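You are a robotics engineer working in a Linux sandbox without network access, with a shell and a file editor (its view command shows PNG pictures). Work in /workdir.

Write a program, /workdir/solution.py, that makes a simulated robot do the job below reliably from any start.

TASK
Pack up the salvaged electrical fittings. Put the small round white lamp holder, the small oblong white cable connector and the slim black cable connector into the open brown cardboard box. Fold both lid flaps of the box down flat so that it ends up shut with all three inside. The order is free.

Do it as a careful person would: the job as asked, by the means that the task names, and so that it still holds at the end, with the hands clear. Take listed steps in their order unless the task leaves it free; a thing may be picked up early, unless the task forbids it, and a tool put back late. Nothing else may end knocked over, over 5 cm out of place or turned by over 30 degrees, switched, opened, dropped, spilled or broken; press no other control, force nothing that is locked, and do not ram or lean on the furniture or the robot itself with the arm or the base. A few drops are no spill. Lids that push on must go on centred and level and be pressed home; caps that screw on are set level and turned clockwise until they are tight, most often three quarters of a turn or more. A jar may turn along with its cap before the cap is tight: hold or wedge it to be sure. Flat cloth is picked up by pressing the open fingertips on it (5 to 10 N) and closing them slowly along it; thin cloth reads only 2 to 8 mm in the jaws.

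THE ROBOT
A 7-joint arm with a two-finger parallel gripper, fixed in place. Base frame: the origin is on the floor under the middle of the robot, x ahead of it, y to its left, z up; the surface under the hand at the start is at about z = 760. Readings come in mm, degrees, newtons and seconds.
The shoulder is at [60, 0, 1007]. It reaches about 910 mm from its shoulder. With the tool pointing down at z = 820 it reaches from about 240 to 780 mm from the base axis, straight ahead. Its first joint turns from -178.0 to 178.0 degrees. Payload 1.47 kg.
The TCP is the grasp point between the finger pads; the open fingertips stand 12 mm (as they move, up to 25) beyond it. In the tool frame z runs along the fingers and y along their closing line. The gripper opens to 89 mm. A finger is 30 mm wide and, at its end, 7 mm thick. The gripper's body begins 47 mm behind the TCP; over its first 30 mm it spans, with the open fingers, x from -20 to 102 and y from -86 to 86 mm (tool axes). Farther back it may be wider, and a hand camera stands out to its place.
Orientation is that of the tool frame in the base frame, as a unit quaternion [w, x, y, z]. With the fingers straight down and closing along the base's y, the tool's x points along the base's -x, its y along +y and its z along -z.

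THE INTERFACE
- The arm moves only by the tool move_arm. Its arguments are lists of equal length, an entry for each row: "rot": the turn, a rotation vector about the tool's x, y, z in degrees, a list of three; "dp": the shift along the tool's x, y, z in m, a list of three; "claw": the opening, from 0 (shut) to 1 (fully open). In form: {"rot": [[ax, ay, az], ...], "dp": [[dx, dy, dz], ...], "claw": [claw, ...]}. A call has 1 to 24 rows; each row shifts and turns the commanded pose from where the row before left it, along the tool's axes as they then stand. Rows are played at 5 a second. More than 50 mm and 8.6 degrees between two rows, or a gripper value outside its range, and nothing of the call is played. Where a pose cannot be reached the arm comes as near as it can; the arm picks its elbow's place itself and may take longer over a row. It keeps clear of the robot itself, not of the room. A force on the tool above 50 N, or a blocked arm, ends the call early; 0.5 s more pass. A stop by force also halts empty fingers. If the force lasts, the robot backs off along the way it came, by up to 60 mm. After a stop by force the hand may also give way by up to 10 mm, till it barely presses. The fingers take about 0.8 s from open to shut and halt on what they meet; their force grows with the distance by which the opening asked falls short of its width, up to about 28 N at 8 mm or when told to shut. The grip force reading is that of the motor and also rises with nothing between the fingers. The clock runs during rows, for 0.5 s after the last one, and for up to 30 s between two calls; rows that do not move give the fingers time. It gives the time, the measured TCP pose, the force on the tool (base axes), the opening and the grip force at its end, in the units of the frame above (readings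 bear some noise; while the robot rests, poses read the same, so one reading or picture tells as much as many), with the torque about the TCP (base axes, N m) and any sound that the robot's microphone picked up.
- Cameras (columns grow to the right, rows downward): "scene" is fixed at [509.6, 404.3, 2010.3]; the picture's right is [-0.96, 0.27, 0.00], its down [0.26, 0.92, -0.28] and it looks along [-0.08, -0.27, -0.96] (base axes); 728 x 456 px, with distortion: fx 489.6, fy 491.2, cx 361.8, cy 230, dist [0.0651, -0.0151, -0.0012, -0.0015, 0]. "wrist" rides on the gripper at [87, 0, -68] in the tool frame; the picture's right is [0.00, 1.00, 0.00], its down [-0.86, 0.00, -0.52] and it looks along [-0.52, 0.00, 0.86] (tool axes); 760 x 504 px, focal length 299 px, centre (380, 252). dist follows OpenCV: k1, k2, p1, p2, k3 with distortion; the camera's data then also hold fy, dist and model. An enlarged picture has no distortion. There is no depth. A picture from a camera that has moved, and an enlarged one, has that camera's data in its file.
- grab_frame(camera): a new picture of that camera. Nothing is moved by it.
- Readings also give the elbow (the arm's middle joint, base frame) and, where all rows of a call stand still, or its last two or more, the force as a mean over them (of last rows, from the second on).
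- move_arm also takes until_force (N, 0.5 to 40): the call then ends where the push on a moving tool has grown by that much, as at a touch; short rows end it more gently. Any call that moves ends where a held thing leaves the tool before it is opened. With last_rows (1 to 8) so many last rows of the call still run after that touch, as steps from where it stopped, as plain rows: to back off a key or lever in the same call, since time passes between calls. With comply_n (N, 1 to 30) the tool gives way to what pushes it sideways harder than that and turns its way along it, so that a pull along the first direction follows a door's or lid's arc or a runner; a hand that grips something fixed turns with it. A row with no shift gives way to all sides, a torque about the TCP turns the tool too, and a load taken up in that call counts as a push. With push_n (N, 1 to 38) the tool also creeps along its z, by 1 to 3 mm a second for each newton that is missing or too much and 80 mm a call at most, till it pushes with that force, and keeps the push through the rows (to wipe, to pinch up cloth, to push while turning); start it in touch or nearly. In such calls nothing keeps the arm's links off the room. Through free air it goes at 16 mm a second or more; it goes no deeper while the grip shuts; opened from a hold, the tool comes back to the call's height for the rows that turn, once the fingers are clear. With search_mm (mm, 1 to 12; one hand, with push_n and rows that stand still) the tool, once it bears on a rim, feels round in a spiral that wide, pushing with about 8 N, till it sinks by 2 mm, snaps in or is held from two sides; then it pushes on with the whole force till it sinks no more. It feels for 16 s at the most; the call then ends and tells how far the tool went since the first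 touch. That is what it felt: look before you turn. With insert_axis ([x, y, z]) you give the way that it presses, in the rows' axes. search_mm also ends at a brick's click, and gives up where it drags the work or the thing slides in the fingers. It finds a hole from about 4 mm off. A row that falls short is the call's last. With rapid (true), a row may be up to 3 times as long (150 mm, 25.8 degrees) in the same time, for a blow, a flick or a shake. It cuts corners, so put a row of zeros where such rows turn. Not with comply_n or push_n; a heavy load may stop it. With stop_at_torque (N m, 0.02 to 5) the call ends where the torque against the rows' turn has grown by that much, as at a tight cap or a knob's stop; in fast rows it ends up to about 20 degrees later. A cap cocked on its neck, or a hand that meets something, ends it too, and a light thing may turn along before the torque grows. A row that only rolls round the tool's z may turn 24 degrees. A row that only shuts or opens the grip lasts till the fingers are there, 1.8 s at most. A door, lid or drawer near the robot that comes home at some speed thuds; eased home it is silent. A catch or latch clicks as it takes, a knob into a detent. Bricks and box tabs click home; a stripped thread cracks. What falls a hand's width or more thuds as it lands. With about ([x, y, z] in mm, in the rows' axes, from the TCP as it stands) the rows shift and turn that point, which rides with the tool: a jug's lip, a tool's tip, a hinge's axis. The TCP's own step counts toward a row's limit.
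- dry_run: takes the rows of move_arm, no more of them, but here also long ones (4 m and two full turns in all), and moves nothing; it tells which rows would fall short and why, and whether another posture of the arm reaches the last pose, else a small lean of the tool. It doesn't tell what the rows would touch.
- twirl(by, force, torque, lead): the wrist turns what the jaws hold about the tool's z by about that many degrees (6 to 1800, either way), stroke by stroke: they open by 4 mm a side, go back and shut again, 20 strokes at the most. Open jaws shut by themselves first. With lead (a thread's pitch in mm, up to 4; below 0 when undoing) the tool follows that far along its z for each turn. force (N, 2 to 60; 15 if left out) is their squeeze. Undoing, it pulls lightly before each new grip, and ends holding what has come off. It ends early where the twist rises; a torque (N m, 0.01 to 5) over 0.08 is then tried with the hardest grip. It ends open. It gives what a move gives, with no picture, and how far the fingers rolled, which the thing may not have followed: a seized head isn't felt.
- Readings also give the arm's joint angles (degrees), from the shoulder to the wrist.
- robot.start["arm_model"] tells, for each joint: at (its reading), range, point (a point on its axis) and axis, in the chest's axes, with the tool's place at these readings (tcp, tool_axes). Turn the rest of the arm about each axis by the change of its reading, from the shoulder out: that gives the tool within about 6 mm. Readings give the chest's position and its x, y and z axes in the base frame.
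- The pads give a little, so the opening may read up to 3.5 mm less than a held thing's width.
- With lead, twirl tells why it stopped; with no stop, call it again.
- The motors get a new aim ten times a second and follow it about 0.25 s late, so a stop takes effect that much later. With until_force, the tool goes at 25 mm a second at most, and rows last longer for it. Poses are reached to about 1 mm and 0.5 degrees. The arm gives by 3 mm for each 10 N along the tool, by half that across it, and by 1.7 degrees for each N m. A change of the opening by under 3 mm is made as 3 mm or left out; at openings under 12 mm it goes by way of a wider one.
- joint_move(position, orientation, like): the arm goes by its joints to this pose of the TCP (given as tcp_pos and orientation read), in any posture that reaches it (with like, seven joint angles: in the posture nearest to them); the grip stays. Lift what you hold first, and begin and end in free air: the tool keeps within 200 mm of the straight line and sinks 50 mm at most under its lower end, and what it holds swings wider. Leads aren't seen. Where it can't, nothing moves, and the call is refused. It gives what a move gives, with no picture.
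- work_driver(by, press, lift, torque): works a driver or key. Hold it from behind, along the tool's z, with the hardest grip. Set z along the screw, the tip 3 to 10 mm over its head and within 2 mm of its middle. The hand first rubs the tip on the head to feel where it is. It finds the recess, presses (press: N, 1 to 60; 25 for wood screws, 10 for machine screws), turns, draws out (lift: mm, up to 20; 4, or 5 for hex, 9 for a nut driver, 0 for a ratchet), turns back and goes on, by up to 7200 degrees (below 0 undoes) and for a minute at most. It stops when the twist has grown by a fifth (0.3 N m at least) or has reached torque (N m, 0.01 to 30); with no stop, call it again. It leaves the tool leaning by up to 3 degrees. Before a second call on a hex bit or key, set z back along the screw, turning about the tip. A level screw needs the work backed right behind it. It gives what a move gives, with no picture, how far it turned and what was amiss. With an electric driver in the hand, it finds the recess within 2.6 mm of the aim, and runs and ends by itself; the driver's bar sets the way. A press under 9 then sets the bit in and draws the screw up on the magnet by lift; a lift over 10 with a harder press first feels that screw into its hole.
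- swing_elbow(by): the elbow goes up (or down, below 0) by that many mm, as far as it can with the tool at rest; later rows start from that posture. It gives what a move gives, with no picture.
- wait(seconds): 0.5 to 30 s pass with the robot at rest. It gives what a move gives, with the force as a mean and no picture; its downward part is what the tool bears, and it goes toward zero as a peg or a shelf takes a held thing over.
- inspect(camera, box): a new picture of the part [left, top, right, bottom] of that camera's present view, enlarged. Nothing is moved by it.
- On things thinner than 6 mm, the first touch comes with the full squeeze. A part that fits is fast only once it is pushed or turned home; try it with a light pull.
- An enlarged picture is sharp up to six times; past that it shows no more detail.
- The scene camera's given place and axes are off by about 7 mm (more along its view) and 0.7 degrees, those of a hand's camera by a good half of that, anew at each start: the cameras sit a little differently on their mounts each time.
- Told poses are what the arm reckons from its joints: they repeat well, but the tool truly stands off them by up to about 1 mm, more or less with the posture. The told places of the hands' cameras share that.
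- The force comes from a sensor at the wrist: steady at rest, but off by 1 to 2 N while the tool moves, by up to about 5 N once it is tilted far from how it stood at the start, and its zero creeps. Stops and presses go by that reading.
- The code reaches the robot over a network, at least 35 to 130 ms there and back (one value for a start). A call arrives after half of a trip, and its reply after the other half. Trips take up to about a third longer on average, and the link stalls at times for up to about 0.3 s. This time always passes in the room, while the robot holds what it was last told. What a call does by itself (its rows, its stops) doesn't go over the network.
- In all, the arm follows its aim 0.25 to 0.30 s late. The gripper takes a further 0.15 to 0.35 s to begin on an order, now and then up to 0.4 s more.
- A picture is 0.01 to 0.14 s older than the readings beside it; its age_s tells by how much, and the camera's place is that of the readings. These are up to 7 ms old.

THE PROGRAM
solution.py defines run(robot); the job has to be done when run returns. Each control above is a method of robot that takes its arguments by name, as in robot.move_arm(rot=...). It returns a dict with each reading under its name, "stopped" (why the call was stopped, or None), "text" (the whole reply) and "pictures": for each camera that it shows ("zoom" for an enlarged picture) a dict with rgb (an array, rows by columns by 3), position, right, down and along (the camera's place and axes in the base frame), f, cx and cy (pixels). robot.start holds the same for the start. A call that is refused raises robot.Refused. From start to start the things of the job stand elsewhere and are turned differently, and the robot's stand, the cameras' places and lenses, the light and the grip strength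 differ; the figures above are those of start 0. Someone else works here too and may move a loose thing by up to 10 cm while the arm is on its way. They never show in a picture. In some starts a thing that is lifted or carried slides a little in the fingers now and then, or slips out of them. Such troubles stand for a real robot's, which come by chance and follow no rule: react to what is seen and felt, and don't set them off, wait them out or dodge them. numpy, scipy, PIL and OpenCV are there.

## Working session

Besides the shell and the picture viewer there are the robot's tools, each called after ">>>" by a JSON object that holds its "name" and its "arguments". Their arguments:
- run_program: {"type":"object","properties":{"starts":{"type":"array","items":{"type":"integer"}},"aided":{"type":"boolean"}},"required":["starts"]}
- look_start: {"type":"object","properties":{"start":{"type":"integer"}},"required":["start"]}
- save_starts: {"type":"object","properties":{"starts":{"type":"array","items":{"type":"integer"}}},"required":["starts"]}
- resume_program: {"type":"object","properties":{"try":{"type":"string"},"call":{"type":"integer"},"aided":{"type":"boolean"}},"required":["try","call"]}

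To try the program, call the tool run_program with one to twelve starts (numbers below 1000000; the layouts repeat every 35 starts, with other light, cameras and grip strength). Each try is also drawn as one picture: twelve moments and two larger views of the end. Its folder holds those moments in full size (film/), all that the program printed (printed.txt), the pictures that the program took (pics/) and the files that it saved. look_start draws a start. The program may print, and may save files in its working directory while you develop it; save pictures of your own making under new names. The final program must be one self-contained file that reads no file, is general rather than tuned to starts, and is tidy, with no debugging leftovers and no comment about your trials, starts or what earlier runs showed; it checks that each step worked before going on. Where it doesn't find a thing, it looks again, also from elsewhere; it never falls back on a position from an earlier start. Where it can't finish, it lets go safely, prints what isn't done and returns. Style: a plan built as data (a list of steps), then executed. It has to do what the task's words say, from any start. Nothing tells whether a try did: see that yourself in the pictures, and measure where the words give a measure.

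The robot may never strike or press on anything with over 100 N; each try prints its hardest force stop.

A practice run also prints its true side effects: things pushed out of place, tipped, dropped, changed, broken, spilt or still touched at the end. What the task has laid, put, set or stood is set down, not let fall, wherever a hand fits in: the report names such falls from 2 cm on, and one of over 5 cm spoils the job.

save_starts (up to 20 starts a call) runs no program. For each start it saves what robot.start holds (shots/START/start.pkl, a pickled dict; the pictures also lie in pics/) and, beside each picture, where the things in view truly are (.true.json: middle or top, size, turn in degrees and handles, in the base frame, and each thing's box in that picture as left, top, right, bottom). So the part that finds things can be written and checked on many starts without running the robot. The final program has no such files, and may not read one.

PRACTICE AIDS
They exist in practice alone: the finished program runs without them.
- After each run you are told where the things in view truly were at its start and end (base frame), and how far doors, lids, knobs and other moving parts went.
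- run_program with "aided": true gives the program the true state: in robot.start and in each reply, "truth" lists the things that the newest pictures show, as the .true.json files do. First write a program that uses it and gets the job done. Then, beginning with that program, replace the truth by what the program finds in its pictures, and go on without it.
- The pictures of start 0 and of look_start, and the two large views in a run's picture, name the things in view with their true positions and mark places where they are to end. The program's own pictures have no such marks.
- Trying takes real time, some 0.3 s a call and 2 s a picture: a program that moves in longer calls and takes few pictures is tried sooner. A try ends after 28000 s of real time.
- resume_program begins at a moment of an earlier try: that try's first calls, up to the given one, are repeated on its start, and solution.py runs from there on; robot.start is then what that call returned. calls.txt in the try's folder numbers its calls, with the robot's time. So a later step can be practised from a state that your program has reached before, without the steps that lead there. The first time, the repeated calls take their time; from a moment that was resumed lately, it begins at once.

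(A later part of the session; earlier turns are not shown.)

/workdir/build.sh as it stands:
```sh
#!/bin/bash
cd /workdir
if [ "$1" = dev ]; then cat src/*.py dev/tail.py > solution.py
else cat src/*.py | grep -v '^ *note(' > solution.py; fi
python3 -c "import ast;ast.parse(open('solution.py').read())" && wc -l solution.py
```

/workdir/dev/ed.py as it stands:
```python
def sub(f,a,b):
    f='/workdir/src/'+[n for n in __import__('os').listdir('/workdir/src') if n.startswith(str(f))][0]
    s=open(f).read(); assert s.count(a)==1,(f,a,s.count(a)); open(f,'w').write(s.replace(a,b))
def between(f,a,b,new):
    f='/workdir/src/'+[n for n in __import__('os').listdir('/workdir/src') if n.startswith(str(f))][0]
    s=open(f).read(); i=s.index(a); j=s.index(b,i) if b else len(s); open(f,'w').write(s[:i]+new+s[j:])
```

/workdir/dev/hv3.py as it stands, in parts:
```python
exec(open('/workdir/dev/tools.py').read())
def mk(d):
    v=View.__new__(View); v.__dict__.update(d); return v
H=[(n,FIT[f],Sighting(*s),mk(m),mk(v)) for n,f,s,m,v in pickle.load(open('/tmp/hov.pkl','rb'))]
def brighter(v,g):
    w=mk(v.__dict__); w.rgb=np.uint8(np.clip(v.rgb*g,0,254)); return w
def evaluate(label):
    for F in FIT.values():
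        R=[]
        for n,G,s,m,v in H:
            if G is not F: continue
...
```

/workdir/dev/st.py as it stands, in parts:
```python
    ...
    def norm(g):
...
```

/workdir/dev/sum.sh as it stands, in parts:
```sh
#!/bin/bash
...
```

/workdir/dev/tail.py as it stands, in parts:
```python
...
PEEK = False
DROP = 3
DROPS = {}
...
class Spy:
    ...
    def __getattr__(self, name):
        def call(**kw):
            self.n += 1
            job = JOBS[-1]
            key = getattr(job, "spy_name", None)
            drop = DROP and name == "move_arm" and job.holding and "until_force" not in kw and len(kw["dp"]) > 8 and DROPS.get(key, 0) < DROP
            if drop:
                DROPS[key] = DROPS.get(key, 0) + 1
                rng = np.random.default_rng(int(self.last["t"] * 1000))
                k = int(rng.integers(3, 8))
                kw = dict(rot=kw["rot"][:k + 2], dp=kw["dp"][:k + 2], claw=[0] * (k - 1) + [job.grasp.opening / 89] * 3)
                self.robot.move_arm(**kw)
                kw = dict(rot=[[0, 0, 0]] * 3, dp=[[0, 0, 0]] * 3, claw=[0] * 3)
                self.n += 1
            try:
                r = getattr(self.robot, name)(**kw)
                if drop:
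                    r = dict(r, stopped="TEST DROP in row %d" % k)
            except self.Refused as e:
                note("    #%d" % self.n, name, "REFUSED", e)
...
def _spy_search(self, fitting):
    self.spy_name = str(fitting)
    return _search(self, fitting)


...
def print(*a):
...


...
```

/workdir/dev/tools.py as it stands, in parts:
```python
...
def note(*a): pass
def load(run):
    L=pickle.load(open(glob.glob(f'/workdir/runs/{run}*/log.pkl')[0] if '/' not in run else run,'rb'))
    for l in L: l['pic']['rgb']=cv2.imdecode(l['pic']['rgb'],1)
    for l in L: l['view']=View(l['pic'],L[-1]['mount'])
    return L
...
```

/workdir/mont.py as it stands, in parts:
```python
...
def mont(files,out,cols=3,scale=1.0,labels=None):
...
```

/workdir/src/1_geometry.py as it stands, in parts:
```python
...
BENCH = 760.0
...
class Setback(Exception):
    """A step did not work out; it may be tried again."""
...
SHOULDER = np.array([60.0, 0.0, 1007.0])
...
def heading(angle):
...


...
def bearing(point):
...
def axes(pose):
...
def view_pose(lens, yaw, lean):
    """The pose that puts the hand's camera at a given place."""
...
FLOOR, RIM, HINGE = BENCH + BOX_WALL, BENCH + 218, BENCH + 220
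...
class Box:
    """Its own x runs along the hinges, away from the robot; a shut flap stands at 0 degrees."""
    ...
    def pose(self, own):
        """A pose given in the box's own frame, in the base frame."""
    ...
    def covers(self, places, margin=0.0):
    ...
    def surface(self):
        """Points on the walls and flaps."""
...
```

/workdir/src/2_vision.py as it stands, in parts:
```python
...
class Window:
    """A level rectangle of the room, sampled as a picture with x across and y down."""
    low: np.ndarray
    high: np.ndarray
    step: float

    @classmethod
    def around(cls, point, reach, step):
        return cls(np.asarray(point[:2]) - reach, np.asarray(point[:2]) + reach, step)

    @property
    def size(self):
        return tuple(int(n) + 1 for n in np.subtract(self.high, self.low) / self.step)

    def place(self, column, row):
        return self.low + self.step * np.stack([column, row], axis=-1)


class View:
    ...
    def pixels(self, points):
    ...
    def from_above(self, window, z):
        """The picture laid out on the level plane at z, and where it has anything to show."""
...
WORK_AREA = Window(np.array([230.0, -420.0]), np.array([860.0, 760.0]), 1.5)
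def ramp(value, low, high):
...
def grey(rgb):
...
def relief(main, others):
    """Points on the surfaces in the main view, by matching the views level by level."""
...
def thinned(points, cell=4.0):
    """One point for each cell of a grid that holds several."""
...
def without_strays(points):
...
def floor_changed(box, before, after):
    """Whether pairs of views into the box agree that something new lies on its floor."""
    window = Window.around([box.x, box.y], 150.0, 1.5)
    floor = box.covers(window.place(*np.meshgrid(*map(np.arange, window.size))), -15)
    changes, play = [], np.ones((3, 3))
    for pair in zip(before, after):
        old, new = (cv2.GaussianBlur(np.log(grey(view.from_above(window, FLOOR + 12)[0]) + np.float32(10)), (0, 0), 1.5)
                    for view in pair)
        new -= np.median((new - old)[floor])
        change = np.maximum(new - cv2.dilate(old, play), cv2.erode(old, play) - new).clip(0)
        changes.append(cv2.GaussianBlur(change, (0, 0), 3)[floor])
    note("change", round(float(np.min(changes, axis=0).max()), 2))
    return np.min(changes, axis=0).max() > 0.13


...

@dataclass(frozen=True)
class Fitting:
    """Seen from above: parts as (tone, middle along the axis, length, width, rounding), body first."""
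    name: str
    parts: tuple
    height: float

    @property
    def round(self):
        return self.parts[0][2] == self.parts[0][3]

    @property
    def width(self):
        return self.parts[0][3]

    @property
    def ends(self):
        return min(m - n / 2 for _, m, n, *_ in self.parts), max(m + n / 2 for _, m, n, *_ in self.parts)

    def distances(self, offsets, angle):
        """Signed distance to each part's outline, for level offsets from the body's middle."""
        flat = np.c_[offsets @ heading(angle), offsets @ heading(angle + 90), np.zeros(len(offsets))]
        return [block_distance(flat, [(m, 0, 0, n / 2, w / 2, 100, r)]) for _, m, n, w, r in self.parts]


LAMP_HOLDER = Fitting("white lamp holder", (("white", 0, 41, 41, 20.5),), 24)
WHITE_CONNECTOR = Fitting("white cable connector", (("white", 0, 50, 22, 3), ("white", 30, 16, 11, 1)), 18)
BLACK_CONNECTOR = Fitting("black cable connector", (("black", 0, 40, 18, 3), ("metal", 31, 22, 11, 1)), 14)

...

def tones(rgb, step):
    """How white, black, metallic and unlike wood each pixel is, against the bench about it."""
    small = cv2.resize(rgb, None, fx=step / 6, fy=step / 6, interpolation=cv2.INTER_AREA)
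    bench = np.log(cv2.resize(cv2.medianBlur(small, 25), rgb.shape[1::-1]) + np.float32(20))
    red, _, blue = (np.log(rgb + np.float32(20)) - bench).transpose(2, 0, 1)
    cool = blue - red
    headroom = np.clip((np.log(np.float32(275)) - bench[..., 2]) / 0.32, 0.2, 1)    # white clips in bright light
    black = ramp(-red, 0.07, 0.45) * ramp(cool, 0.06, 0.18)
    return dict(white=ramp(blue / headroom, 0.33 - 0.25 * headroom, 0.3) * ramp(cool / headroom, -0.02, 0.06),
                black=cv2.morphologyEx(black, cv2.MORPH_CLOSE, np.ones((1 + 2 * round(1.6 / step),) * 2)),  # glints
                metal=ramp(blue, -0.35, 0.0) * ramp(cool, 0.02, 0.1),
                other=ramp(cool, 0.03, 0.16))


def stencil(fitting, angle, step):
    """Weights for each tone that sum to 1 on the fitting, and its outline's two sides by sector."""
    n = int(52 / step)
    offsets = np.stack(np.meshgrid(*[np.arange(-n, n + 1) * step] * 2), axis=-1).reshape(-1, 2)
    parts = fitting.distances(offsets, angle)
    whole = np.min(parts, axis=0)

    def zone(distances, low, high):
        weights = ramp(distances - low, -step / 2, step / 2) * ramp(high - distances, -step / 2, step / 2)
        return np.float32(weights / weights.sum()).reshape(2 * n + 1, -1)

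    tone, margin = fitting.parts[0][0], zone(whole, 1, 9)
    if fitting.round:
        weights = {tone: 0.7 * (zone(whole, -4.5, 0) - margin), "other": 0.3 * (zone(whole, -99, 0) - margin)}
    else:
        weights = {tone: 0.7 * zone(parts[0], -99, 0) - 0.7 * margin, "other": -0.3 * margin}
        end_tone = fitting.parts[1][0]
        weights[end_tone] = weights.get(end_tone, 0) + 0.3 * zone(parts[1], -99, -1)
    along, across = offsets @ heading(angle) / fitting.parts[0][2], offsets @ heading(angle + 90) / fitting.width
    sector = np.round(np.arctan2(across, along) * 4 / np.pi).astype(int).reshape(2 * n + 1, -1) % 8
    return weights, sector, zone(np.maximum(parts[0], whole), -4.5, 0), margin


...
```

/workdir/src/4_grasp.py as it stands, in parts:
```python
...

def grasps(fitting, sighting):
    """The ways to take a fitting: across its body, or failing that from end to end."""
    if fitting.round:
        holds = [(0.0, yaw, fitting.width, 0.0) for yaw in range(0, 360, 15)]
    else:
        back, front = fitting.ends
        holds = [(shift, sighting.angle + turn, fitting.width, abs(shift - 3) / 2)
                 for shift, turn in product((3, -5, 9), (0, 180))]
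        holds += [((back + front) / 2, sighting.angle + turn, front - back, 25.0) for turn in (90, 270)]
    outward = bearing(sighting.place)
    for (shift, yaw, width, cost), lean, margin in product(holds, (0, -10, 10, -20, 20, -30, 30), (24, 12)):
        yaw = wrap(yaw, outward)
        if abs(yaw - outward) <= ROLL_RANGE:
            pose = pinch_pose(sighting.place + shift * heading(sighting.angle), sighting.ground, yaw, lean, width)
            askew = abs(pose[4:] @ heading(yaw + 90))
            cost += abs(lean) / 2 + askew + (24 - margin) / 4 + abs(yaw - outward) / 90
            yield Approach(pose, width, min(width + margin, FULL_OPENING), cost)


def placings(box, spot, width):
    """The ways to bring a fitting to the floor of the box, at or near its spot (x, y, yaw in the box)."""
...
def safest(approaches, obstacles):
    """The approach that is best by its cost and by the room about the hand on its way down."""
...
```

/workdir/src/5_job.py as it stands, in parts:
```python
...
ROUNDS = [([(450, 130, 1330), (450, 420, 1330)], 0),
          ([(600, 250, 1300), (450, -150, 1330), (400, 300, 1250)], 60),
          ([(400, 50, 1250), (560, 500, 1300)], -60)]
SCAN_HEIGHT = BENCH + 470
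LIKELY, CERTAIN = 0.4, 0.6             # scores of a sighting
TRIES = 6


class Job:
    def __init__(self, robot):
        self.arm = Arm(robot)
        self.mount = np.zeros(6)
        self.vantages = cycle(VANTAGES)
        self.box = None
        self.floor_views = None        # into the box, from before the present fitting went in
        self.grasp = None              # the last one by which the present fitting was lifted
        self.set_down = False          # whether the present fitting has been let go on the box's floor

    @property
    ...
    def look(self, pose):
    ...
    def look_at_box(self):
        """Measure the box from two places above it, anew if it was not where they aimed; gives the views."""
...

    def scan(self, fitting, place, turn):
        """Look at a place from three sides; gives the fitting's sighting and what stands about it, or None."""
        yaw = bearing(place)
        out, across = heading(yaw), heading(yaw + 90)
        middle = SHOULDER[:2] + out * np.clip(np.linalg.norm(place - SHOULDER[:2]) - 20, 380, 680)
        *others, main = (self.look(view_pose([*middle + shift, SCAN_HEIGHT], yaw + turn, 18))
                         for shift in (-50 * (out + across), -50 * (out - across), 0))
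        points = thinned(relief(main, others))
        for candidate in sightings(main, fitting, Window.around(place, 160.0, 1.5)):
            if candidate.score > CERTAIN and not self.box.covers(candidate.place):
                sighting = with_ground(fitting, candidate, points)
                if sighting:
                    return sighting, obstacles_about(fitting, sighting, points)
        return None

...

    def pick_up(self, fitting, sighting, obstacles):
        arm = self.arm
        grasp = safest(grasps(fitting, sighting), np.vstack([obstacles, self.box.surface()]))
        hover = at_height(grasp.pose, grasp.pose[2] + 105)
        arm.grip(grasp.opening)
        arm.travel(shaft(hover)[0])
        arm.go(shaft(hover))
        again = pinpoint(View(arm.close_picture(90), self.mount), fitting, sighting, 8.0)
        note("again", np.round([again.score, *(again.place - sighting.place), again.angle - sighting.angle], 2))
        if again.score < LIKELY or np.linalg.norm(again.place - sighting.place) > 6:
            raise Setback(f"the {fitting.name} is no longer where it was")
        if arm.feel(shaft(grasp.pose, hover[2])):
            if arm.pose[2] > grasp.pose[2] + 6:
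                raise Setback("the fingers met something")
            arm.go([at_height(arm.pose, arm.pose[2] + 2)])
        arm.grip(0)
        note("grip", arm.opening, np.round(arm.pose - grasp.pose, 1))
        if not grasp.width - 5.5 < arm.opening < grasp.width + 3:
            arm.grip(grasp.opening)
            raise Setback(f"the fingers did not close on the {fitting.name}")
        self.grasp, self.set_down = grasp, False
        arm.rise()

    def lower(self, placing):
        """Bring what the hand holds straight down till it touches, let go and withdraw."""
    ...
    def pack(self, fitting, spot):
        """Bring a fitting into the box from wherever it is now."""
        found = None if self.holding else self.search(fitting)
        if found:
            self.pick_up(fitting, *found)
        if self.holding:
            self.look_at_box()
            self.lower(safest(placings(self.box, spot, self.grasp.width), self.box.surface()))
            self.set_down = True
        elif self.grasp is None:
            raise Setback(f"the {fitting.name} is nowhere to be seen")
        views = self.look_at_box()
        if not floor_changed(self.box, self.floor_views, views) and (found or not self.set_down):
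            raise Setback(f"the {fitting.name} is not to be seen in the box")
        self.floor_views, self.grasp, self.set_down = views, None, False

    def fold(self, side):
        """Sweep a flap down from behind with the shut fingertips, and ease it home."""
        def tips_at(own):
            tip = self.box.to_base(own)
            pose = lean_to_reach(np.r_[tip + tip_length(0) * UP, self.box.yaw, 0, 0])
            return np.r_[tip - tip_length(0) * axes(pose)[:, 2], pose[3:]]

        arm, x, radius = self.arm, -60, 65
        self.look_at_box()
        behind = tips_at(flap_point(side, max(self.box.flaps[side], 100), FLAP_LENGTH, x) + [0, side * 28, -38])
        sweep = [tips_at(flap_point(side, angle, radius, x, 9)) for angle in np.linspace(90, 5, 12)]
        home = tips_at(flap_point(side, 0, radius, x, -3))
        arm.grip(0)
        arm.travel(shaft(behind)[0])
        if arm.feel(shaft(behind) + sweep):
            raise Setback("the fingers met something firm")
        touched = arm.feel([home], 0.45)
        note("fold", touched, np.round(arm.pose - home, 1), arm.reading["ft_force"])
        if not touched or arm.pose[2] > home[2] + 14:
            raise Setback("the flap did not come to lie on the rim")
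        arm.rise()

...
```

```bash
cd /workdir; dev/sum.sh 017 t | sed 's/the arm was stopped: TEST//g; s/lean 0 gap 12.0//g' | cut -c1-1100; grep -E '^change|^leads' runs/017_start36/trace.txt | sed -n 8,24p | cut -c1-130; python3 -c "
exec(open('dev/tools.py').read())
ims=[];names=[]
for run,name in (('017_start36','black cable connector'),('017_start7','white cable connector'),('017_start12','white cable connector')):
    L=load(run); c=np.array(L[-1]['truth'][name]['centre']); print(L[-1]['truth'][name])
    got=[i for i,l in enumerate(L) if np.linalg.norm(np.array(l['truth'].get(name,{}).get('centre',[0,0,0]))-c)<3 and (np.abs(l['view'].pixels(c)-[380,252])<[350,235]).all()]
    for i in got[:7]:
        u=L[i]['view'].pixels(c); ims.append(cv2.resize(cv2.getRectSubPix(L[i]['view'].rgb,(130,130),tuple(u)),(200,200),interpolation=cv2.INTER_CUBIC)); names.append(run[4:]+':%d'%i)
mont(ims,'viz/m.png',7,1.0,names)
"
```

```text
== 017_start12
seen 0.87  ag 0.82 w22.0 W(354,408,769)t0 !!  DROP in row 4 seen 0.84  ag 0.84 w22.0 W(344,408,791)t90 !!  DROP in row 7 ch 0.03 | !! the white cable connector is not to be seen in the box ch 0.03 | !! the white cable connector is not to be seen in the box ch 0.03 | !! the white cable connector is not to be seen in the box ch 0.07 | !! the white cable connector is not to be seen in the box
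== 017_start36
seen 0.88  ag 0.89 w22.0 W(401,430,771)t90 !!  DROP in row 7 seen 0.65  ag 0.61 w18.0 W(363,424,769)t0 !!  DROP in row 5 seen 0.84  ag 0.88 w22.0 W(363,421,769)t0 !!  DROP in row 5 seen 0.87  ag 0.85 w22.0 W(362,421,1126)t0 W(555,-81,1264)t25 W(556,-181,1264)t25  W(615,-151,1128)t0 W(614,-150,814)t0 W(614,-151,779)t0 down 10.8 ch 0.52 | seen 0.72  ag 0.81 w18.0 !!  DROP in row 3 seen 0.78  ag 0.81 w18.0 B(525,392,769)t90 !!  DROP in row 3 ch 0.06 | !! the black cable connector is not to be seen in the box ch 0.09 | !! the black cable connector is not to be seen in the box ch 0.15 | seen 0.93  ag 0.84 w40.7 L(528,296,772)t0 !!  DROP in row 5 seen 0.92  ag 0.84 w40.3 L(527,290,772)t0 !!  DROP in row 6 seen 0.91  ag 0.85 w40.7 L(534,312,772)t0 !!  DROP in row 7 seen 0.93  ag 0.89 w40.7 L(534,312,1131)t0 L(555,-81,1268)t25 L(556,-180,1268)t25  REF L(717,-149,1133)t17 L(713,-148,817)t0 L(714,-149,782)t0 down 11.1 ch 0.59 | #465{'heard': 'thud',  fold 5.5 #475{'heard': 'thud',  fold 5.5
== 017_start40
seen 0.87  ag 0.91 w22.0 W(391,200,769)t0 !!  DROP in row 3 seen 0.89  ag 0.83 w22.0 W(417,203,769)t0 !!  DROP in row 4 seen 0.84  ag 0.81 w22.0 !!  DROP in row 5 seen 0.81  ag 0.91 w22.0 W(419,205,1126)t0 W(562,-81,1267)t24 W(563,-181,1267)t24  W(620,-146,1127)t1 W(621,-146,813)t1 W(619,-146,779)t1 down 11.4 ch 0.45 | seen 0.85  ag 0.85 w18.0 !!  DROP in row 5 seen 0.83  ag 0.86 w18.0 B(475,262,767)t0 !!  DROP in row 3 seen 0.79  ag 0.86 w18.0 B(512,199,767)t0 !!  DROP in row 4 seen 0.82  ag 0.8 w18.0 B(512,198,1123)t0 B(566,-81,1266)t25 B(566,-181,1266)t25  B(672,-144,1126)t8 B(670,-144,811)t0 B(669,-143,777)t0 down 11.7 ch 0.32 | seen 0.91 lean 0 gap 11.6 ag 0.84 w40.8 L(549,379,772)t0 !!  DROP in row 7 seen 0.87  ag 0.85 w40.5 L(544,312,772)t0 !!  DROP in row 6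 seen 0.85  ag 0.83 w40.8 !!  DROP in row 4 seen 0.86  ag 0.83 w40.5 L(547,312,1131)t0 L(555,-81,1269)t25 L(555,-181,1269)t25  REF L(718,-151,1132)t17 L(715,-149,817)t0 L(713,-149,782)t0 down 10.6 ch 0.49 | #292{'heard': 'thud',  fold 5.8 fold 6.1
== 017_start7
seen 0.76  ag 0.93 w21.8 W(298,222,769)t0 !!  DROP in row 5 seen 0.8  ag 0.9 w21.8 W(260,189,769)t180 !!  DROP in row 5 seen 0.83  ag 0.8 w21.8 W(214,189,769)t0 !!  DROP in row 7 ch 0.05 | !! the white cable connector is not to be seen in the box ch 0.08 | !! the white cable connector is not to be seen in the box ch 0.03 | !! the white cable connector is not to be seen in the box
leads [[0.58, 519.0, 385.0], [0.51, 519.0, 386.0], [0.46, 280.0, 14.0], [0.46, 603.0, 701.0]]
leads [[0.59, 415.0, 1.5], [0.53, 520.0, 385.0], [0.52, 470.0, 16.5], [0.52, 454.0, -67.0]]
leads [[0.51, 519.0, 385.0], [0.46, 343.0, -156.0], [0.45, 330.5, -215.5]]
change 0.06
leads [[0.55, 519.0, 386.0], [0.53, 519.0, 386.0], [0.45, 603.0, 701.5], [0.42, 279.5, 36.5]]
leads [[0.57, 414.5, 1.5], [0.56, 520.0, 384.5], [0.55, 455.0, -67.0], [0.51, 470.0, 16.5]]
leads [[0.52, 518.5, 384.5], [0.46, 342.5, -156.0], [0.45, 330.5, -215.5], [0.44, 394.0, -161.5]]
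change 0.09
leads [[0.55, 519.0, 385.0], [0.47, 603.0, 702.0], [0.45, 520.0, 385.5], [0.44, 279.5, 37.5]]
leads [[0.58, 416.0, 2.0], [0.54, 520.0, 385.0], [0.52, 455.0, -67.0], [0.51, 470.0, 16.5]]
leads [[0.53, 518.5, 384.5], [0.45, 330.5, -215.5], [0.45, 343.0, -156.0], [0.45, 394.0, -161.5]]
change 0.15
leads [[0.88, 533.5, 290.0], [0.85, 533.0, 291.0], [0.43, 261.5, -275.0]]
leads [[0.89, 529.0, 296.0], [0.85, 528.5, 296.5], [0.44, 261.5, -272.5]]
leads [[0.9, 527.5, 290.0], [0.84, 527.0, 290.5], [0.44, 261.0, -276.0], [0.4, 260.5, -247.5]]
leads [[0.9, 534.5, 312.5], [0.88, 533.5, 313.0], [0.43, 262.0, -276.0], [0.41, 261.0, -247.5]]
change 0.59
{'name': 'black cable connector', 'centre': [525.0, 392.0, 769.0], 'size': [62.0, 18.0, 14.0], 'yaw': 45.0, 'tilt': 90, 'foot_top_z': [760.0, 778.0]}
{'name': 'white cable connector', 'centre': [214.0, 189.0, 769.0], 'size': [22.0, 63.0, 18.0], 'yaw': -136.0, 'tilt': 0, 'foot_top_z': [760.0, 778.0]}
{'name': 'white cable connector', 'centre': [344.0, 408.0, 791.0], 'size': [22.0, 63.0, 18.0], 'yaw': -31.0, 'tilt': 90, 'foot_top_z': [760.0, 823.0]}
```

View /workdir/viz/m.png

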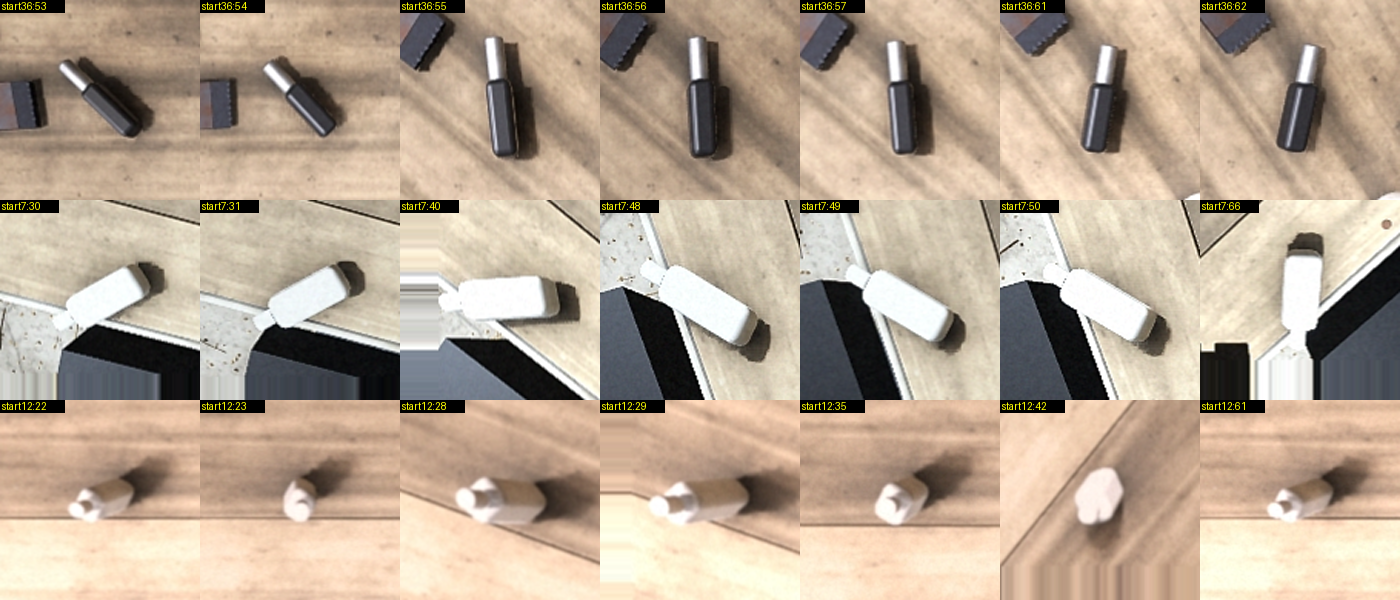

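```bash
cd /workdir; cat > dev/fl.py <<'E'
exec(open('/workdir/dev/tools.py').read())
def boxlooks(d):
    L=load(d+'/log.pkl'); pics=[]; out=[]
    for line in open(d+'/trace.txt'):
        if ' pic ' in line: pics.append(int(line.split()[-1]))
        if line.startswith('box'):
            v=np.array(line[line.index('[')+1:line.index(']')].split(),float); last=(Box(*v[:3],{}),[L[i]['view'] for i in pics[-2:]],L[pics[-1]]['width'])
            out.append([last,None])
        if line.startswith('change'): out[-1][1]=float(line.split()[1])
    return out
def changes(box,before,after):
    window = Window.around([box.x, box.y], 150.0, 1.5)
    floor = box.covers(window.place(*np.meshgrid(*map(np.arange, window.size))), -15)
    out, play = [], np.ones((3, 3))
    for pair in zip(before, after):
        old, new = (cv2.GaussianBlur(np.log(grey(view.from_above(window, FLOOR + 12)[0]) + np.float32(10)), (0, 0), 1.5) for view in pair)
        new -= np.median((new - old)[floor])
        change = np.maximum(new - cv2.dilate(old, play), cv2.erode(old, play) - new).clip(0)
        out.append((old,new,cv2.GaussianBlur(change, (0, 0), 3)*floor))
    return out
E
python3 -c "
exec(open('dev/fl.py').read())
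B=boxlooks('runs/017_start36'); C=[b for b in B if b[1] is not None]; print([b[1] for b in C])
ims=[]
g=lambda a: np.uint8(np.clip(np.dstack([a]*3),0,1)*255)
for k in (2,3):
  for old,new,ch in changes(C[k][0][0],C[0][0][1],C[k][0][1]): ims+=[g((old-2.8)/2.5),g((new-2.8)/2.5),g(ch/0.25)]
mont(ims,'viz/m.png',6,1.1,['old','new','change']*4)
for k in range(4): print([v.eye.round(1) for v in C[k][0][1]], C[k][0][1][0].axes[:,2].round(3))
"
```

```text
[0.52, 0.06, 0.09, 0.15, 0.59]
[array([ 603. ,  -73.6, 1382.7]), array([ 602.5, -174.6, 1382.9])] [-0.103  0.    -0.995]
[array([ 603. ,  -74.5, 1383.1]), array([ 602.7, -174.9, 1382.6])] [-0.108  0.    -0.994]
[array([ 603.3,  -73.9, 1382.7]), array([ 602.9, -174.3, 1382.7])] [-0.11  -0.001 -0.994]
[array([ 603.3,  -74.9, 1382.5]), array([ 602.9, -174.7, 1382.4])] [-0.105  0.002 -0.994]
```

View /workdir/viz/m.png

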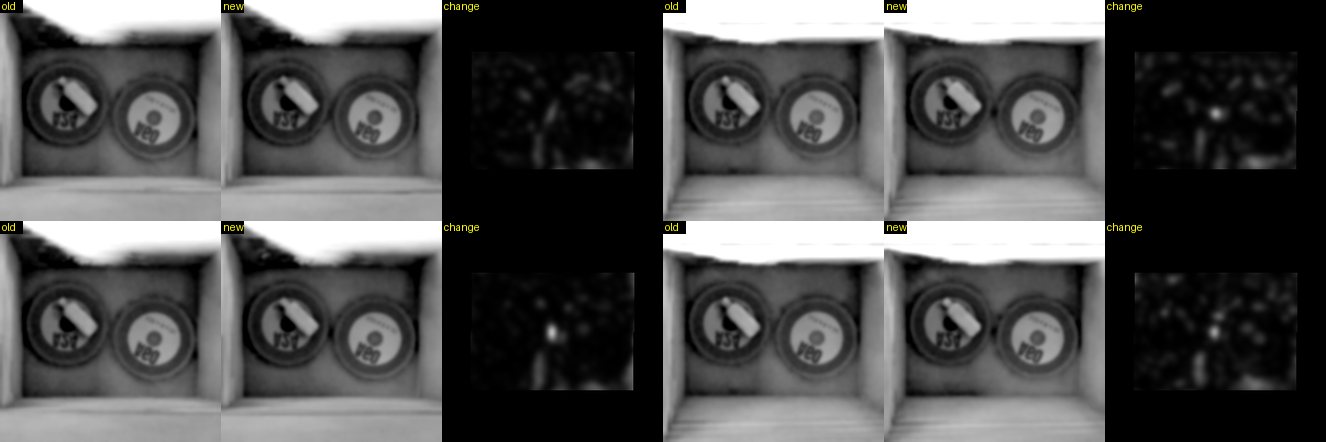

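```bash
cd /workdir; cat > /tmp/t.py <<'E'
exec(open('/workdir/dev/fl.py').read())
import multiprocessing as mp
def measures(box,before,after):
    window = Window.around([box.x, box.y], 150.0, 1.5)
    floor = box.covers(window.place(*np.meshgrid(*map(np.arange, window.size))), -15)
    R=[]; raw=[]
    for off in (10,25):
      raw=[]
      for pair in zip(before, after):
        old, new = (cv2.GaussianBlur(np.log(grey(view.from_above(window, FLOOR + 12)[0]) + np.float32(off)), (0, 0), 1.5) for view in pair)
        new -= np.median((new - old)[floor]); play=np.ones((3,3))
        raw.append(np.maximum(new - cv2.dilate(old, play), cv2.erode(old, play) - new).clip(0))
      for sg in (3,6):
        R.append(np.min([cv2.GaussianBlur(c,(0,0),sg)[floor] for c in raw],axis=0).max())
      m=np.min([cv2.GaussianBlur(c,(0,0),2)[floor] for c in raw],axis=0); R.append(np.sort(m)[-150])
    return R
def one(d):
    B=boxlooks(d); out=[]; ref=None; loaded=False
    for (box,views,w),ch in B:
        if ref is None: ref=views; continue
        if ch is None:
            if w>3 and w<45: out.append((0,d[14:],measures(box,ref,views))); loaded=True
            continue
        out.append((int(loaded),d[14:],measures(box,ref,views)))
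        if loaded: ref=views
        loaded=False
    return out
cv2.setNumThreads(1)
with mp.Pool(2) as p: R=[x for r in p.map(one,sorted(glob.glob('/workdir/runs/01[34567]*'))) for x in r]
P=np.array([x[2] for x in R if x[0]]); N=np.array([x[2] for x in R if not x[0]])
np.set_printoptions(precision=3,suppress=True)
print(len(P),len(N)); print('pos',np.sort(P,0)[:3]); print('neg',np.sort(N,0)[::-1][:5]); print([x[1] for x in R if not x[0] and x[2][0]>0.12])
E
python3 /tmp/t.py
```

```text
92 102
pos [[0.256 0.149 0.193 0.164 0.092 0.114]
 [0.272 0.179 0.195 0.171 0.1   0.116]
 [0.276 0.179 0.22  0.185 0.116 0.137]]
neg [[0.203 0.157 0.14  0.116 0.103 0.089]
 [0.166 0.128 0.104 0.099 0.085 0.068]
 [0.15  0.117 0.081 0.092 0.075 0.063]
 [0.148 0.102 0.077 0.091 0.066 0.054]
 [0.142 0.089 0.072 0.09  0.064 0.05 ]]
['013_start19', '013_start24', '014_start25', '014_start25', '015_start28', '016_start45', '016_start46', '017_start36']
```

```bash
cd /workdir; cp -r src keep/src_017; python3 - <<'E'
exec(open('/workdir/dev/ed.py').read())
sub(2,'''        changes.append(cv2.GaussianBlur(change, (0, 0), 3)[floor])
    note("change", round(float(np.min(changes, axis=0).max()), 2))
    return np.min(changes, axis=0).max() > 0.13
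''','''        changes.append(cv2.GaussianBlur(change, (0, 0), 2)[floor])
    note("change", round(float(np.sort(np.min(changes, axis=0))[-150]), 2))
    return (np.min(changes, axis=0) > 0.16).sum() * window.step ** 2 > 340
''')
sub(2,"agree that something new lies on its floor.","agree that something new, of a fitting's size, lies on its floor.")
between(2,"@dataclass(frozen=True)\nclass Fitting","    @property\n    def round",'''@dataclass(frozen=True)
class Shape:
    """A way that a fitting lies, seen from above."""
    parts: tuple                       # each (tone, middle along the axis, length, width, rounding), body first
    height: float
    level: float                       # the height at which its outline shows

''')
between(2,"LAMP_HOLDER = Fitting(","def tones(",'''@dataclass(frozen=True)
class Fitting:
    name: str
    shapes: tuple                      # lying flat first, then as it may land after a fall


LAMP_HOLDER = Fitting("white lamp holder", (
    Shape((("white", 0, 41, 41, 20.5),), 24, 22),
    Shape((("white", 0, 39, 24, 2),), 41, 28)))
WHITE_CONNECTOR = Fitting("white cable connector", (
    Shape((("white", 0, 50, 22, 3), ("white", 30, 16, 11, 1)), 18, 11),
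    Shape((("white", 0, 50, 18, 3), ("white", 30, 16, 11, 1)), 22, 15),
    Shape((("white", 0, 22, 18, 3),), 54, 48)))
BLACK_CONNECTOR = Fitting("black cable connector", (
    Shape((("black", 0, 40, 18, 3), ("metal", 31, 22, 11, 1)), 14, 8),
    Shape((("black", 0, 40, 14, 3), ("metal", 31, 22, 11, 1)), 18, 11)))


@dataclass
class Sighting:
    shape: Shape
    score: float
    place: np.ndarray
    angle: float
    ground: float = BENCH


''')
between(2,"def stencil(",None,'''def stencil(shape, angle, step):
    """Weights for each tone that sum to 1 on the shape, and its outline's two sides by sector."""
    n = int(52 / step)
    offsets = np.stack(np.meshgrid(*[np.arange(-n, n + 1) * step] * 2), axis=-1).reshape(-1, 2)
    parts = shape.distances(offsets, angle)
    whole = np.min(parts, axis=0)

    def zone(distances, low, high):
        weights = ramp(distances - low, -step / 2, step / 2) * ramp(high - distances, -step / 2, step / 2)
        return np.float32(weights / weights.sum()).reshape(2 * n + 1, -1)

    tone, margin = shape.parts[0][0], zone(whole, 1, 9)
    if shape.round:
        weights = {tone: 0.7 * (zone(whole, -4.5, 0) - margin), "other": 0.3 * (zone(whole, -99, 0) - margin)}
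    else:
        weights = {tone: 0.7 * zone(parts[0], -99, 0) - 0.7 * margin, "other": -0.3 * margin}
        end_tone = shape.parts[-1][0]
        weights[end_tone] = weights.get(end_tone, 0) + 0.3 * zone(parts[-1], -99, -1)
    along, across = offsets @ heading(angle) / shape.parts[0][2], offsets @ heading(angle + 90) / shape.width
    sector = np.round(np.arctan2(across, along) * 4 / np.pi).astype(int).reshape(2 * n + 1, -1) % 8
    return weights, sector, zone(np.maximum(parts[0], whole), -4.5, 0), margin


def response(maps, weights):
    return sum(cv2.filter2D(maps[tone], -1, kernel) for tone, kernel in weights.items())


def pinpoint(view, rough, reach=6.0):
    """The best match close to a rough sighting, marked down where its outline has gaps."""
    shape, window = rough.shape, Window.around(rough.place, 90.0, 1.0)
    rgb, seen = view.from_above(window, rough.ground + shape.level)
    maps = {tone: image * seen for tone, image in tones(rgb, window.step).items()}
    near = np.hypot(*np.ogrid[-90:91, -90:91]) <= reach
    matches = []
    for angle in [0.0] if shape.round else rough.angle + np.arange(-12, 13, 3):
        _, peak, _, spot = cv2.minMaxLoc(response(maps, stencil(shape, angle, 1.0)[0]), near.astype(np.uint8))
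        matches.append((peak, angle, spot))
    peak, angle, (column, row) = max(matches)
    _, sector, inside, outside = stencil(shape, angle, 1.0)
    patch = cv2.getRectSubPix(maps[shape.parts[0][0]], sector.shape, (column, row))
    inner, outer = (np.bincount(sector.ravel(), (patch * zone).ravel()) / np.bincount(sector.ravel(), zone.ravel())
                    for zone in (inside, outside))
    outline = np.sort(inner - outer)[:3].mean()
    return replace(rough, score=(peak + outline) / 2, place=window.place(column, row), angle=angle)


def sightings(view, shape, window):
    """What might be of the shape in a part of a view."""
    rgb, seen = view.from_above(window, BENCH + shape.level)
    maps = {tone: image * seen for tone, image in tones(rgb, window.step).items()}
    angles = [0] if shape.round else range(0, 360, 15)
    match = np.array([response(maps, stencil(shape, angle, window.step)[0]) for angle in angles])
    best = match.max(0) * cv2.erode(seen.astype(np.uint8), np.ones((15, 15)))
    rows, columns = np.nonzero((best == ndimage.maximum_filter(best, 25)) & (best > 0.25))
    peaks = sorted(zip(best[rows, columns], rows, columns), reverse=True)[:8]
    return [pinpoint(view, Sighting(shape, peak, window.place(column, row), angles[match[:, row, column].argmax()]))
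            for peak, row, column in peaks]


def with_ground(sighting, points):
    """The sighting with the level that it lies on; None if its height doesn't suit its shape."""
    from_body = sighting.shape.distances(points[:, :2] - sighting.place, sighting.angle)[0]
    top, about = points[from_body < 0, 2], points[(from_body > 6) & (from_body < 25), 2]
    if len(top) == 0 or len(about) == 0:
        return None
    ground = np.percentile(about, 25)
    ground = ground if BENCH + 4 < ground < BENCH + 15 else BENCH
    note("  seen", np.round([sighting.score, *sighting.place, sighting.angle], 2), sighting.shape.height, round(np.percentile(top, 80) - BENCH), ground)
    if abs(np.percentile(top, 80) - ground - sighting.shape.height) > 12:
        return None
    return replace(sighting, ground=ground)


def obstacles_about(sighting, points):
    """The surface points that stand above the ground and are no part of what was sighted."""
    apart = np.min(sighting.shape.distances(points[:, :2] - sighting.place, sighting.angle), axis=0) > 9
    return without_strays(points[apart & (points[:, 2] > sighting.ground + 5)])
''')
between(4,"def grasps(","    outward = bearing",'''def grasps(sighting):
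    """The ways to take a fitting: across its body, or failing that from end to end."""
    shape = sighting.shape
    if shape.round:
        holds = [(0.0, yaw, shape.width, 0.0) for yaw in range(0, 360, 15)]
    else:
        back, front = shape.ends
        middle = (back + front) / 2
        holds = [(middle / 3 + shift, sighting.angle + turn, shape.width, abs(shift) / 2)
                 for shift, turn in product((0, -8, 6), (0, 180))]
        holds += [(middle, sighting.angle + turn, front - back, 25.0) for turn in (90, 270)]
''')
sub(5,"TRIES = 6\n",'''TRIES = 6
ON_BENCH, CARRIED, SET_DOWN = range(3)
''')
sub(5,'''        self.set_down = False          # whether the present fitting has been let go on the box's floor
''','''        self.progress = ON_BENCH       # how far the present fitting has got since it was last seen lying
''')
between(5,"    def scan(self","    def pick_up",'''    def likeliest(self, views, shapes, window, least):
        """The sightings outside the box that score high enough, the best first."""
        found = [each for view, shape in product(views, shapes) for each in sightings(view, shape, window)
                 if each.score > least and not self.box.covers(each.place)]
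        return sorted(found, key=lambda each: -each.score)

    def scan(self, shapes, place, turn):
        """Look at a place from three sides; gives a sighting and what stands about it, or None."""
        yaw = bearing(place)
        out, across = heading(yaw), heading(yaw + 90)
        middle = SHOULDER[:2] + out * np.clip(np.linalg.norm(place - SHOULDER[:2]) - 20, 380, 680)
        *others, main = (self.look(view_pose([*middle + shift, SCAN_HEIGHT], yaw + turn, 18))
                         for shift in (-50 * (out + across), -50 * (out - across), 0))
        points = thinned(relief(main, others))
        for candidate in self.likeliest([main], shapes, Window.around(place, 160.0, 1.5), CERTAIN):
            sighting = with_ground(candidate, points)
            if sighting:
                return sighting, obstacles_about(sighting, points)
        return None

    def search(self, fitting):
        """Look over the bench and scan the likeliest places, till the fitting is found."""
        lost_at = [self.grasp.pose[:2]] if self.grasp else []
        for number, (lookouts, turn) in enumerate(ROUNDS):
            shapes = fitting.shapes if lost_at or number > 0 else fitting.shapes[:1]
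            views = [self.look(view_pose(lens, 0, 18)) for lens in lookouts]
            leads = self.likeliest(views, shapes, WORK_AREA, LIKELY)
            note("leads", [np.round([each.score, *each.place], 2).tolist() for each in leads[:4]])
            places = lost_at + [lead.place for lead in leads]
            for _ in range(5):
                found = places and self.scan(shapes, places[0], turn)
                if found:
                    return found
                places = [place for place in places if np.linalg.norm(place - places[0]) > 80]
        return None

''')
sub(5,"safest(grasps(fitting, sighting)","safest(grasps(sighting)")
sub(5,"self.mount), fitting, sighting, 8.0)","self.mount), sighting, 8.0)")
sub(5,"if not grasp.width - 5.5 < arm.opening < grasp.width + 3:","if abs(arm.opening - grasp.width) > 5.5:")
sub(5,"        self.grasp, self.set_down = grasp, False\n","        self.grasp = replace(grasp, width=arm.opening)\n")
between(5,"        found = None if self.holding else","    def fold(",'''        found = None if self.holding else self.search(fitting)
        if found:
            self.progress = ON_BENCH
            self.pick_up(fitting, *found)
        if self.holding:
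            self.progress = CARRIED
            self.look_at_box()
            self.lower(safest(placings(self.box, spot, self.grasp.width), self.box.surface()))
            self.progress = SET_DOWN
        if self.progress == ON_BENCH:
            raise Setback(f"the {fitting.name} is nowhere to be seen")
        views = self.look_at_box()
        if not floor_changed(self.box, self.floor_views, views) and (found or self.progress == CARRIED):
            raise Setback(f"the {fitting.name} is not to be seen in the box")
        self.floor_views, self.grasp, self.progress = views, None, ON_BENCH

''')
E
cat > /tmp/t.py <<'E'
exec(open('/workdir/dev/tools.py').read())
for run,F in (('017_start36',BLACK_CONNECTOR),('017_start7',WHITE_CONNECTOR),('017_start12',WHITE_CONNECTOR)):
    L=load(run); name=F.name; c=np.array(L[-1]['truth'][name]['centre']); print(run)
    got=[i for i,l in enumerate(L) if np.linalg.norm(np.array(l['truth'].get(name,{}).get('centre',[0,0,0]))-c)<3 and (np.abs(l['view'].pixels(c)-[380,252])<[340,215]).all()]
    for i in got[:7]:
        v=L[i]['view']; out=[]
        for sh in F.shapes:
            S=sightings(v,sh,Window.around(c,160.,1.5)); t=[s for s in S if np.linalg.norm(s.place-c[:2])<25]; o=[s.score for s in S if np.linalg.norm(s.place-c[:2])>=35]
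            out.append('%.2f %s /%.2f'%(max(s.score for s in t),(max(t,key=lambda s:s.score).place-c[:2]).round(),max(o+[0])) if t else '-')
        print('  ',i,(v.eye-c).round(),out)
E
python3 /tmp/t.py
```

```text
017_start36
   53 [ -73. -256.  564.] ['0.47 [-5. -6.] /0.46', '0.73 [-7. -7.] /0.56']
   54 [-73.  33. 564.] ['0.57 [-6. -6.] /0.37', '0.83 [-6. -6.] /0.45']
   55 [-29. -85. 463.] ['0.45 [-5. -6.] /0.34', '0.75 [-7. -6.] /0.44']
   56 [-94.  -8. 463.] ['0.60 [-6. -6.] /0.30', '0.85 [-6. -7.] /0.49']
   57 [-23. -14. 464.] ['0.52 [-6. -6.] /0.32', '0.79 [-6. -6.] /0.39']
   61 [-42.  79. 463.] ['0.60 [-6. -7.] /0.33', '0.86 [-6. -7.] /0.39']
   62 [-121.  141.  463.] ['0.80 [-6. -8.] /0.33', '0.90 [-6. -6.] /0.50']
017_start7
   30 [ 180. -141.  467.] ['0.56 [ 4. -4.] /0.37', '0.55 [ 5. -5.] /0.29', '-']
   31 [152. -45. 467.] ['0.63 [ 4. -5.] /0.37', '0.60 [ 6. -5.] /0.39', '-']
   40 [ 173. -244.  467.] ['0.56 [ 1. -1.] /0.33', '0.51 [ 4. -4.] /0.30', '-']
   48 [ 179. -143.  467.] ['0.64 [ 2. -3.] /0.38', '0.60 [ 4. -4.] /0.36', '-']
   49 [152. -47. 467.] ['0.66 [ 4. -4.] /0.41', '0.63 [ 5. -4.] /0.36', '-']
   50 [214. -82. 467.] ['0.58 [ 4. -4.] /0.34', '0.57 [ 6. -4.] /0.34', '-']
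   66 [158. -44. 467.] ['0.61 [ 2. -2.] /0.39', '0.61 [ 4. -2.] /0.31', '-']
017_start12
   22 [ 102. -276.  532.] ['0.13 [-4.  2.] /0.30', '-', '0.26 [-2.  4.] /0.28']
   23 [103.  14. 532.] ['0.18 [10. 20.] /0.22', '0.19 [14. 14.] /0.23', '0.52 [0. 2.] /0.52']
   28 [  67. -221.  432.] ['0.14 [-2.  2.] /0.43', '-', '0.31 [-2.  2.] /0.30']
   29 [ 132. -250.  432.] ['-', '-', '0.30 [-14.  12.] /0.40']
   35 [  52. -105.  451.] ['0.14 [  4. -12.] /0.30', '0.13 [ 10. -10.] /0.35', '0.39 [-1.  0.] /0.19']
   42 [-20. 152. 431.] ['0.28 [-4. 12.] /0.14', '0.27 [-4. 12.] /0.16', '0.74 [-2.  7.] /0.20']
   61 [ 103. -276.  532.] ['0.13 [-4.  2.] /0.29', '0.13 [-5. -0.] /0.27', '0.31 [-2.  2.] /0.41']
```

```bash
cd /workdir; python3 - <<'E'
s=open('dev/tail.py').read()
a=s.index("                k = int(rng.integers(3, 8))"); b=s.index("                self.robot.move_arm(**kw)")
s=s[:a]+'''                k = int(rng.integers(3, 6))
                turn = np.r_[heading(rng.choice([0, 90, 180, 270])), 0] * 8 * (k > 3)
                m = 8 if "lamp" in key else 4
                rot = kw["rot"][:k] + [turn.tolist()] * m + [[0, 0, 0]] * 5 + [(-turn).tolist()] * m
                kw = dict(rot=rot[:24], dp=(kw["dp"][:k] + [[0, 0, 0]] * 24)[:len(rot[:24])], claw=([0] * (k + m + 1) + [job.grasp.opening / 89] * 24)[:len(rot[:24])])
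'''+s[b:]
s=s.replace("self.spy_name = str(fitting)","self.spy_name = fitting.name").replace("DROP = 3","DROP = 2")
open('dev/tail.py','w').write(s)
E
./build.sh dev
```

```text
1111 solution.py
```

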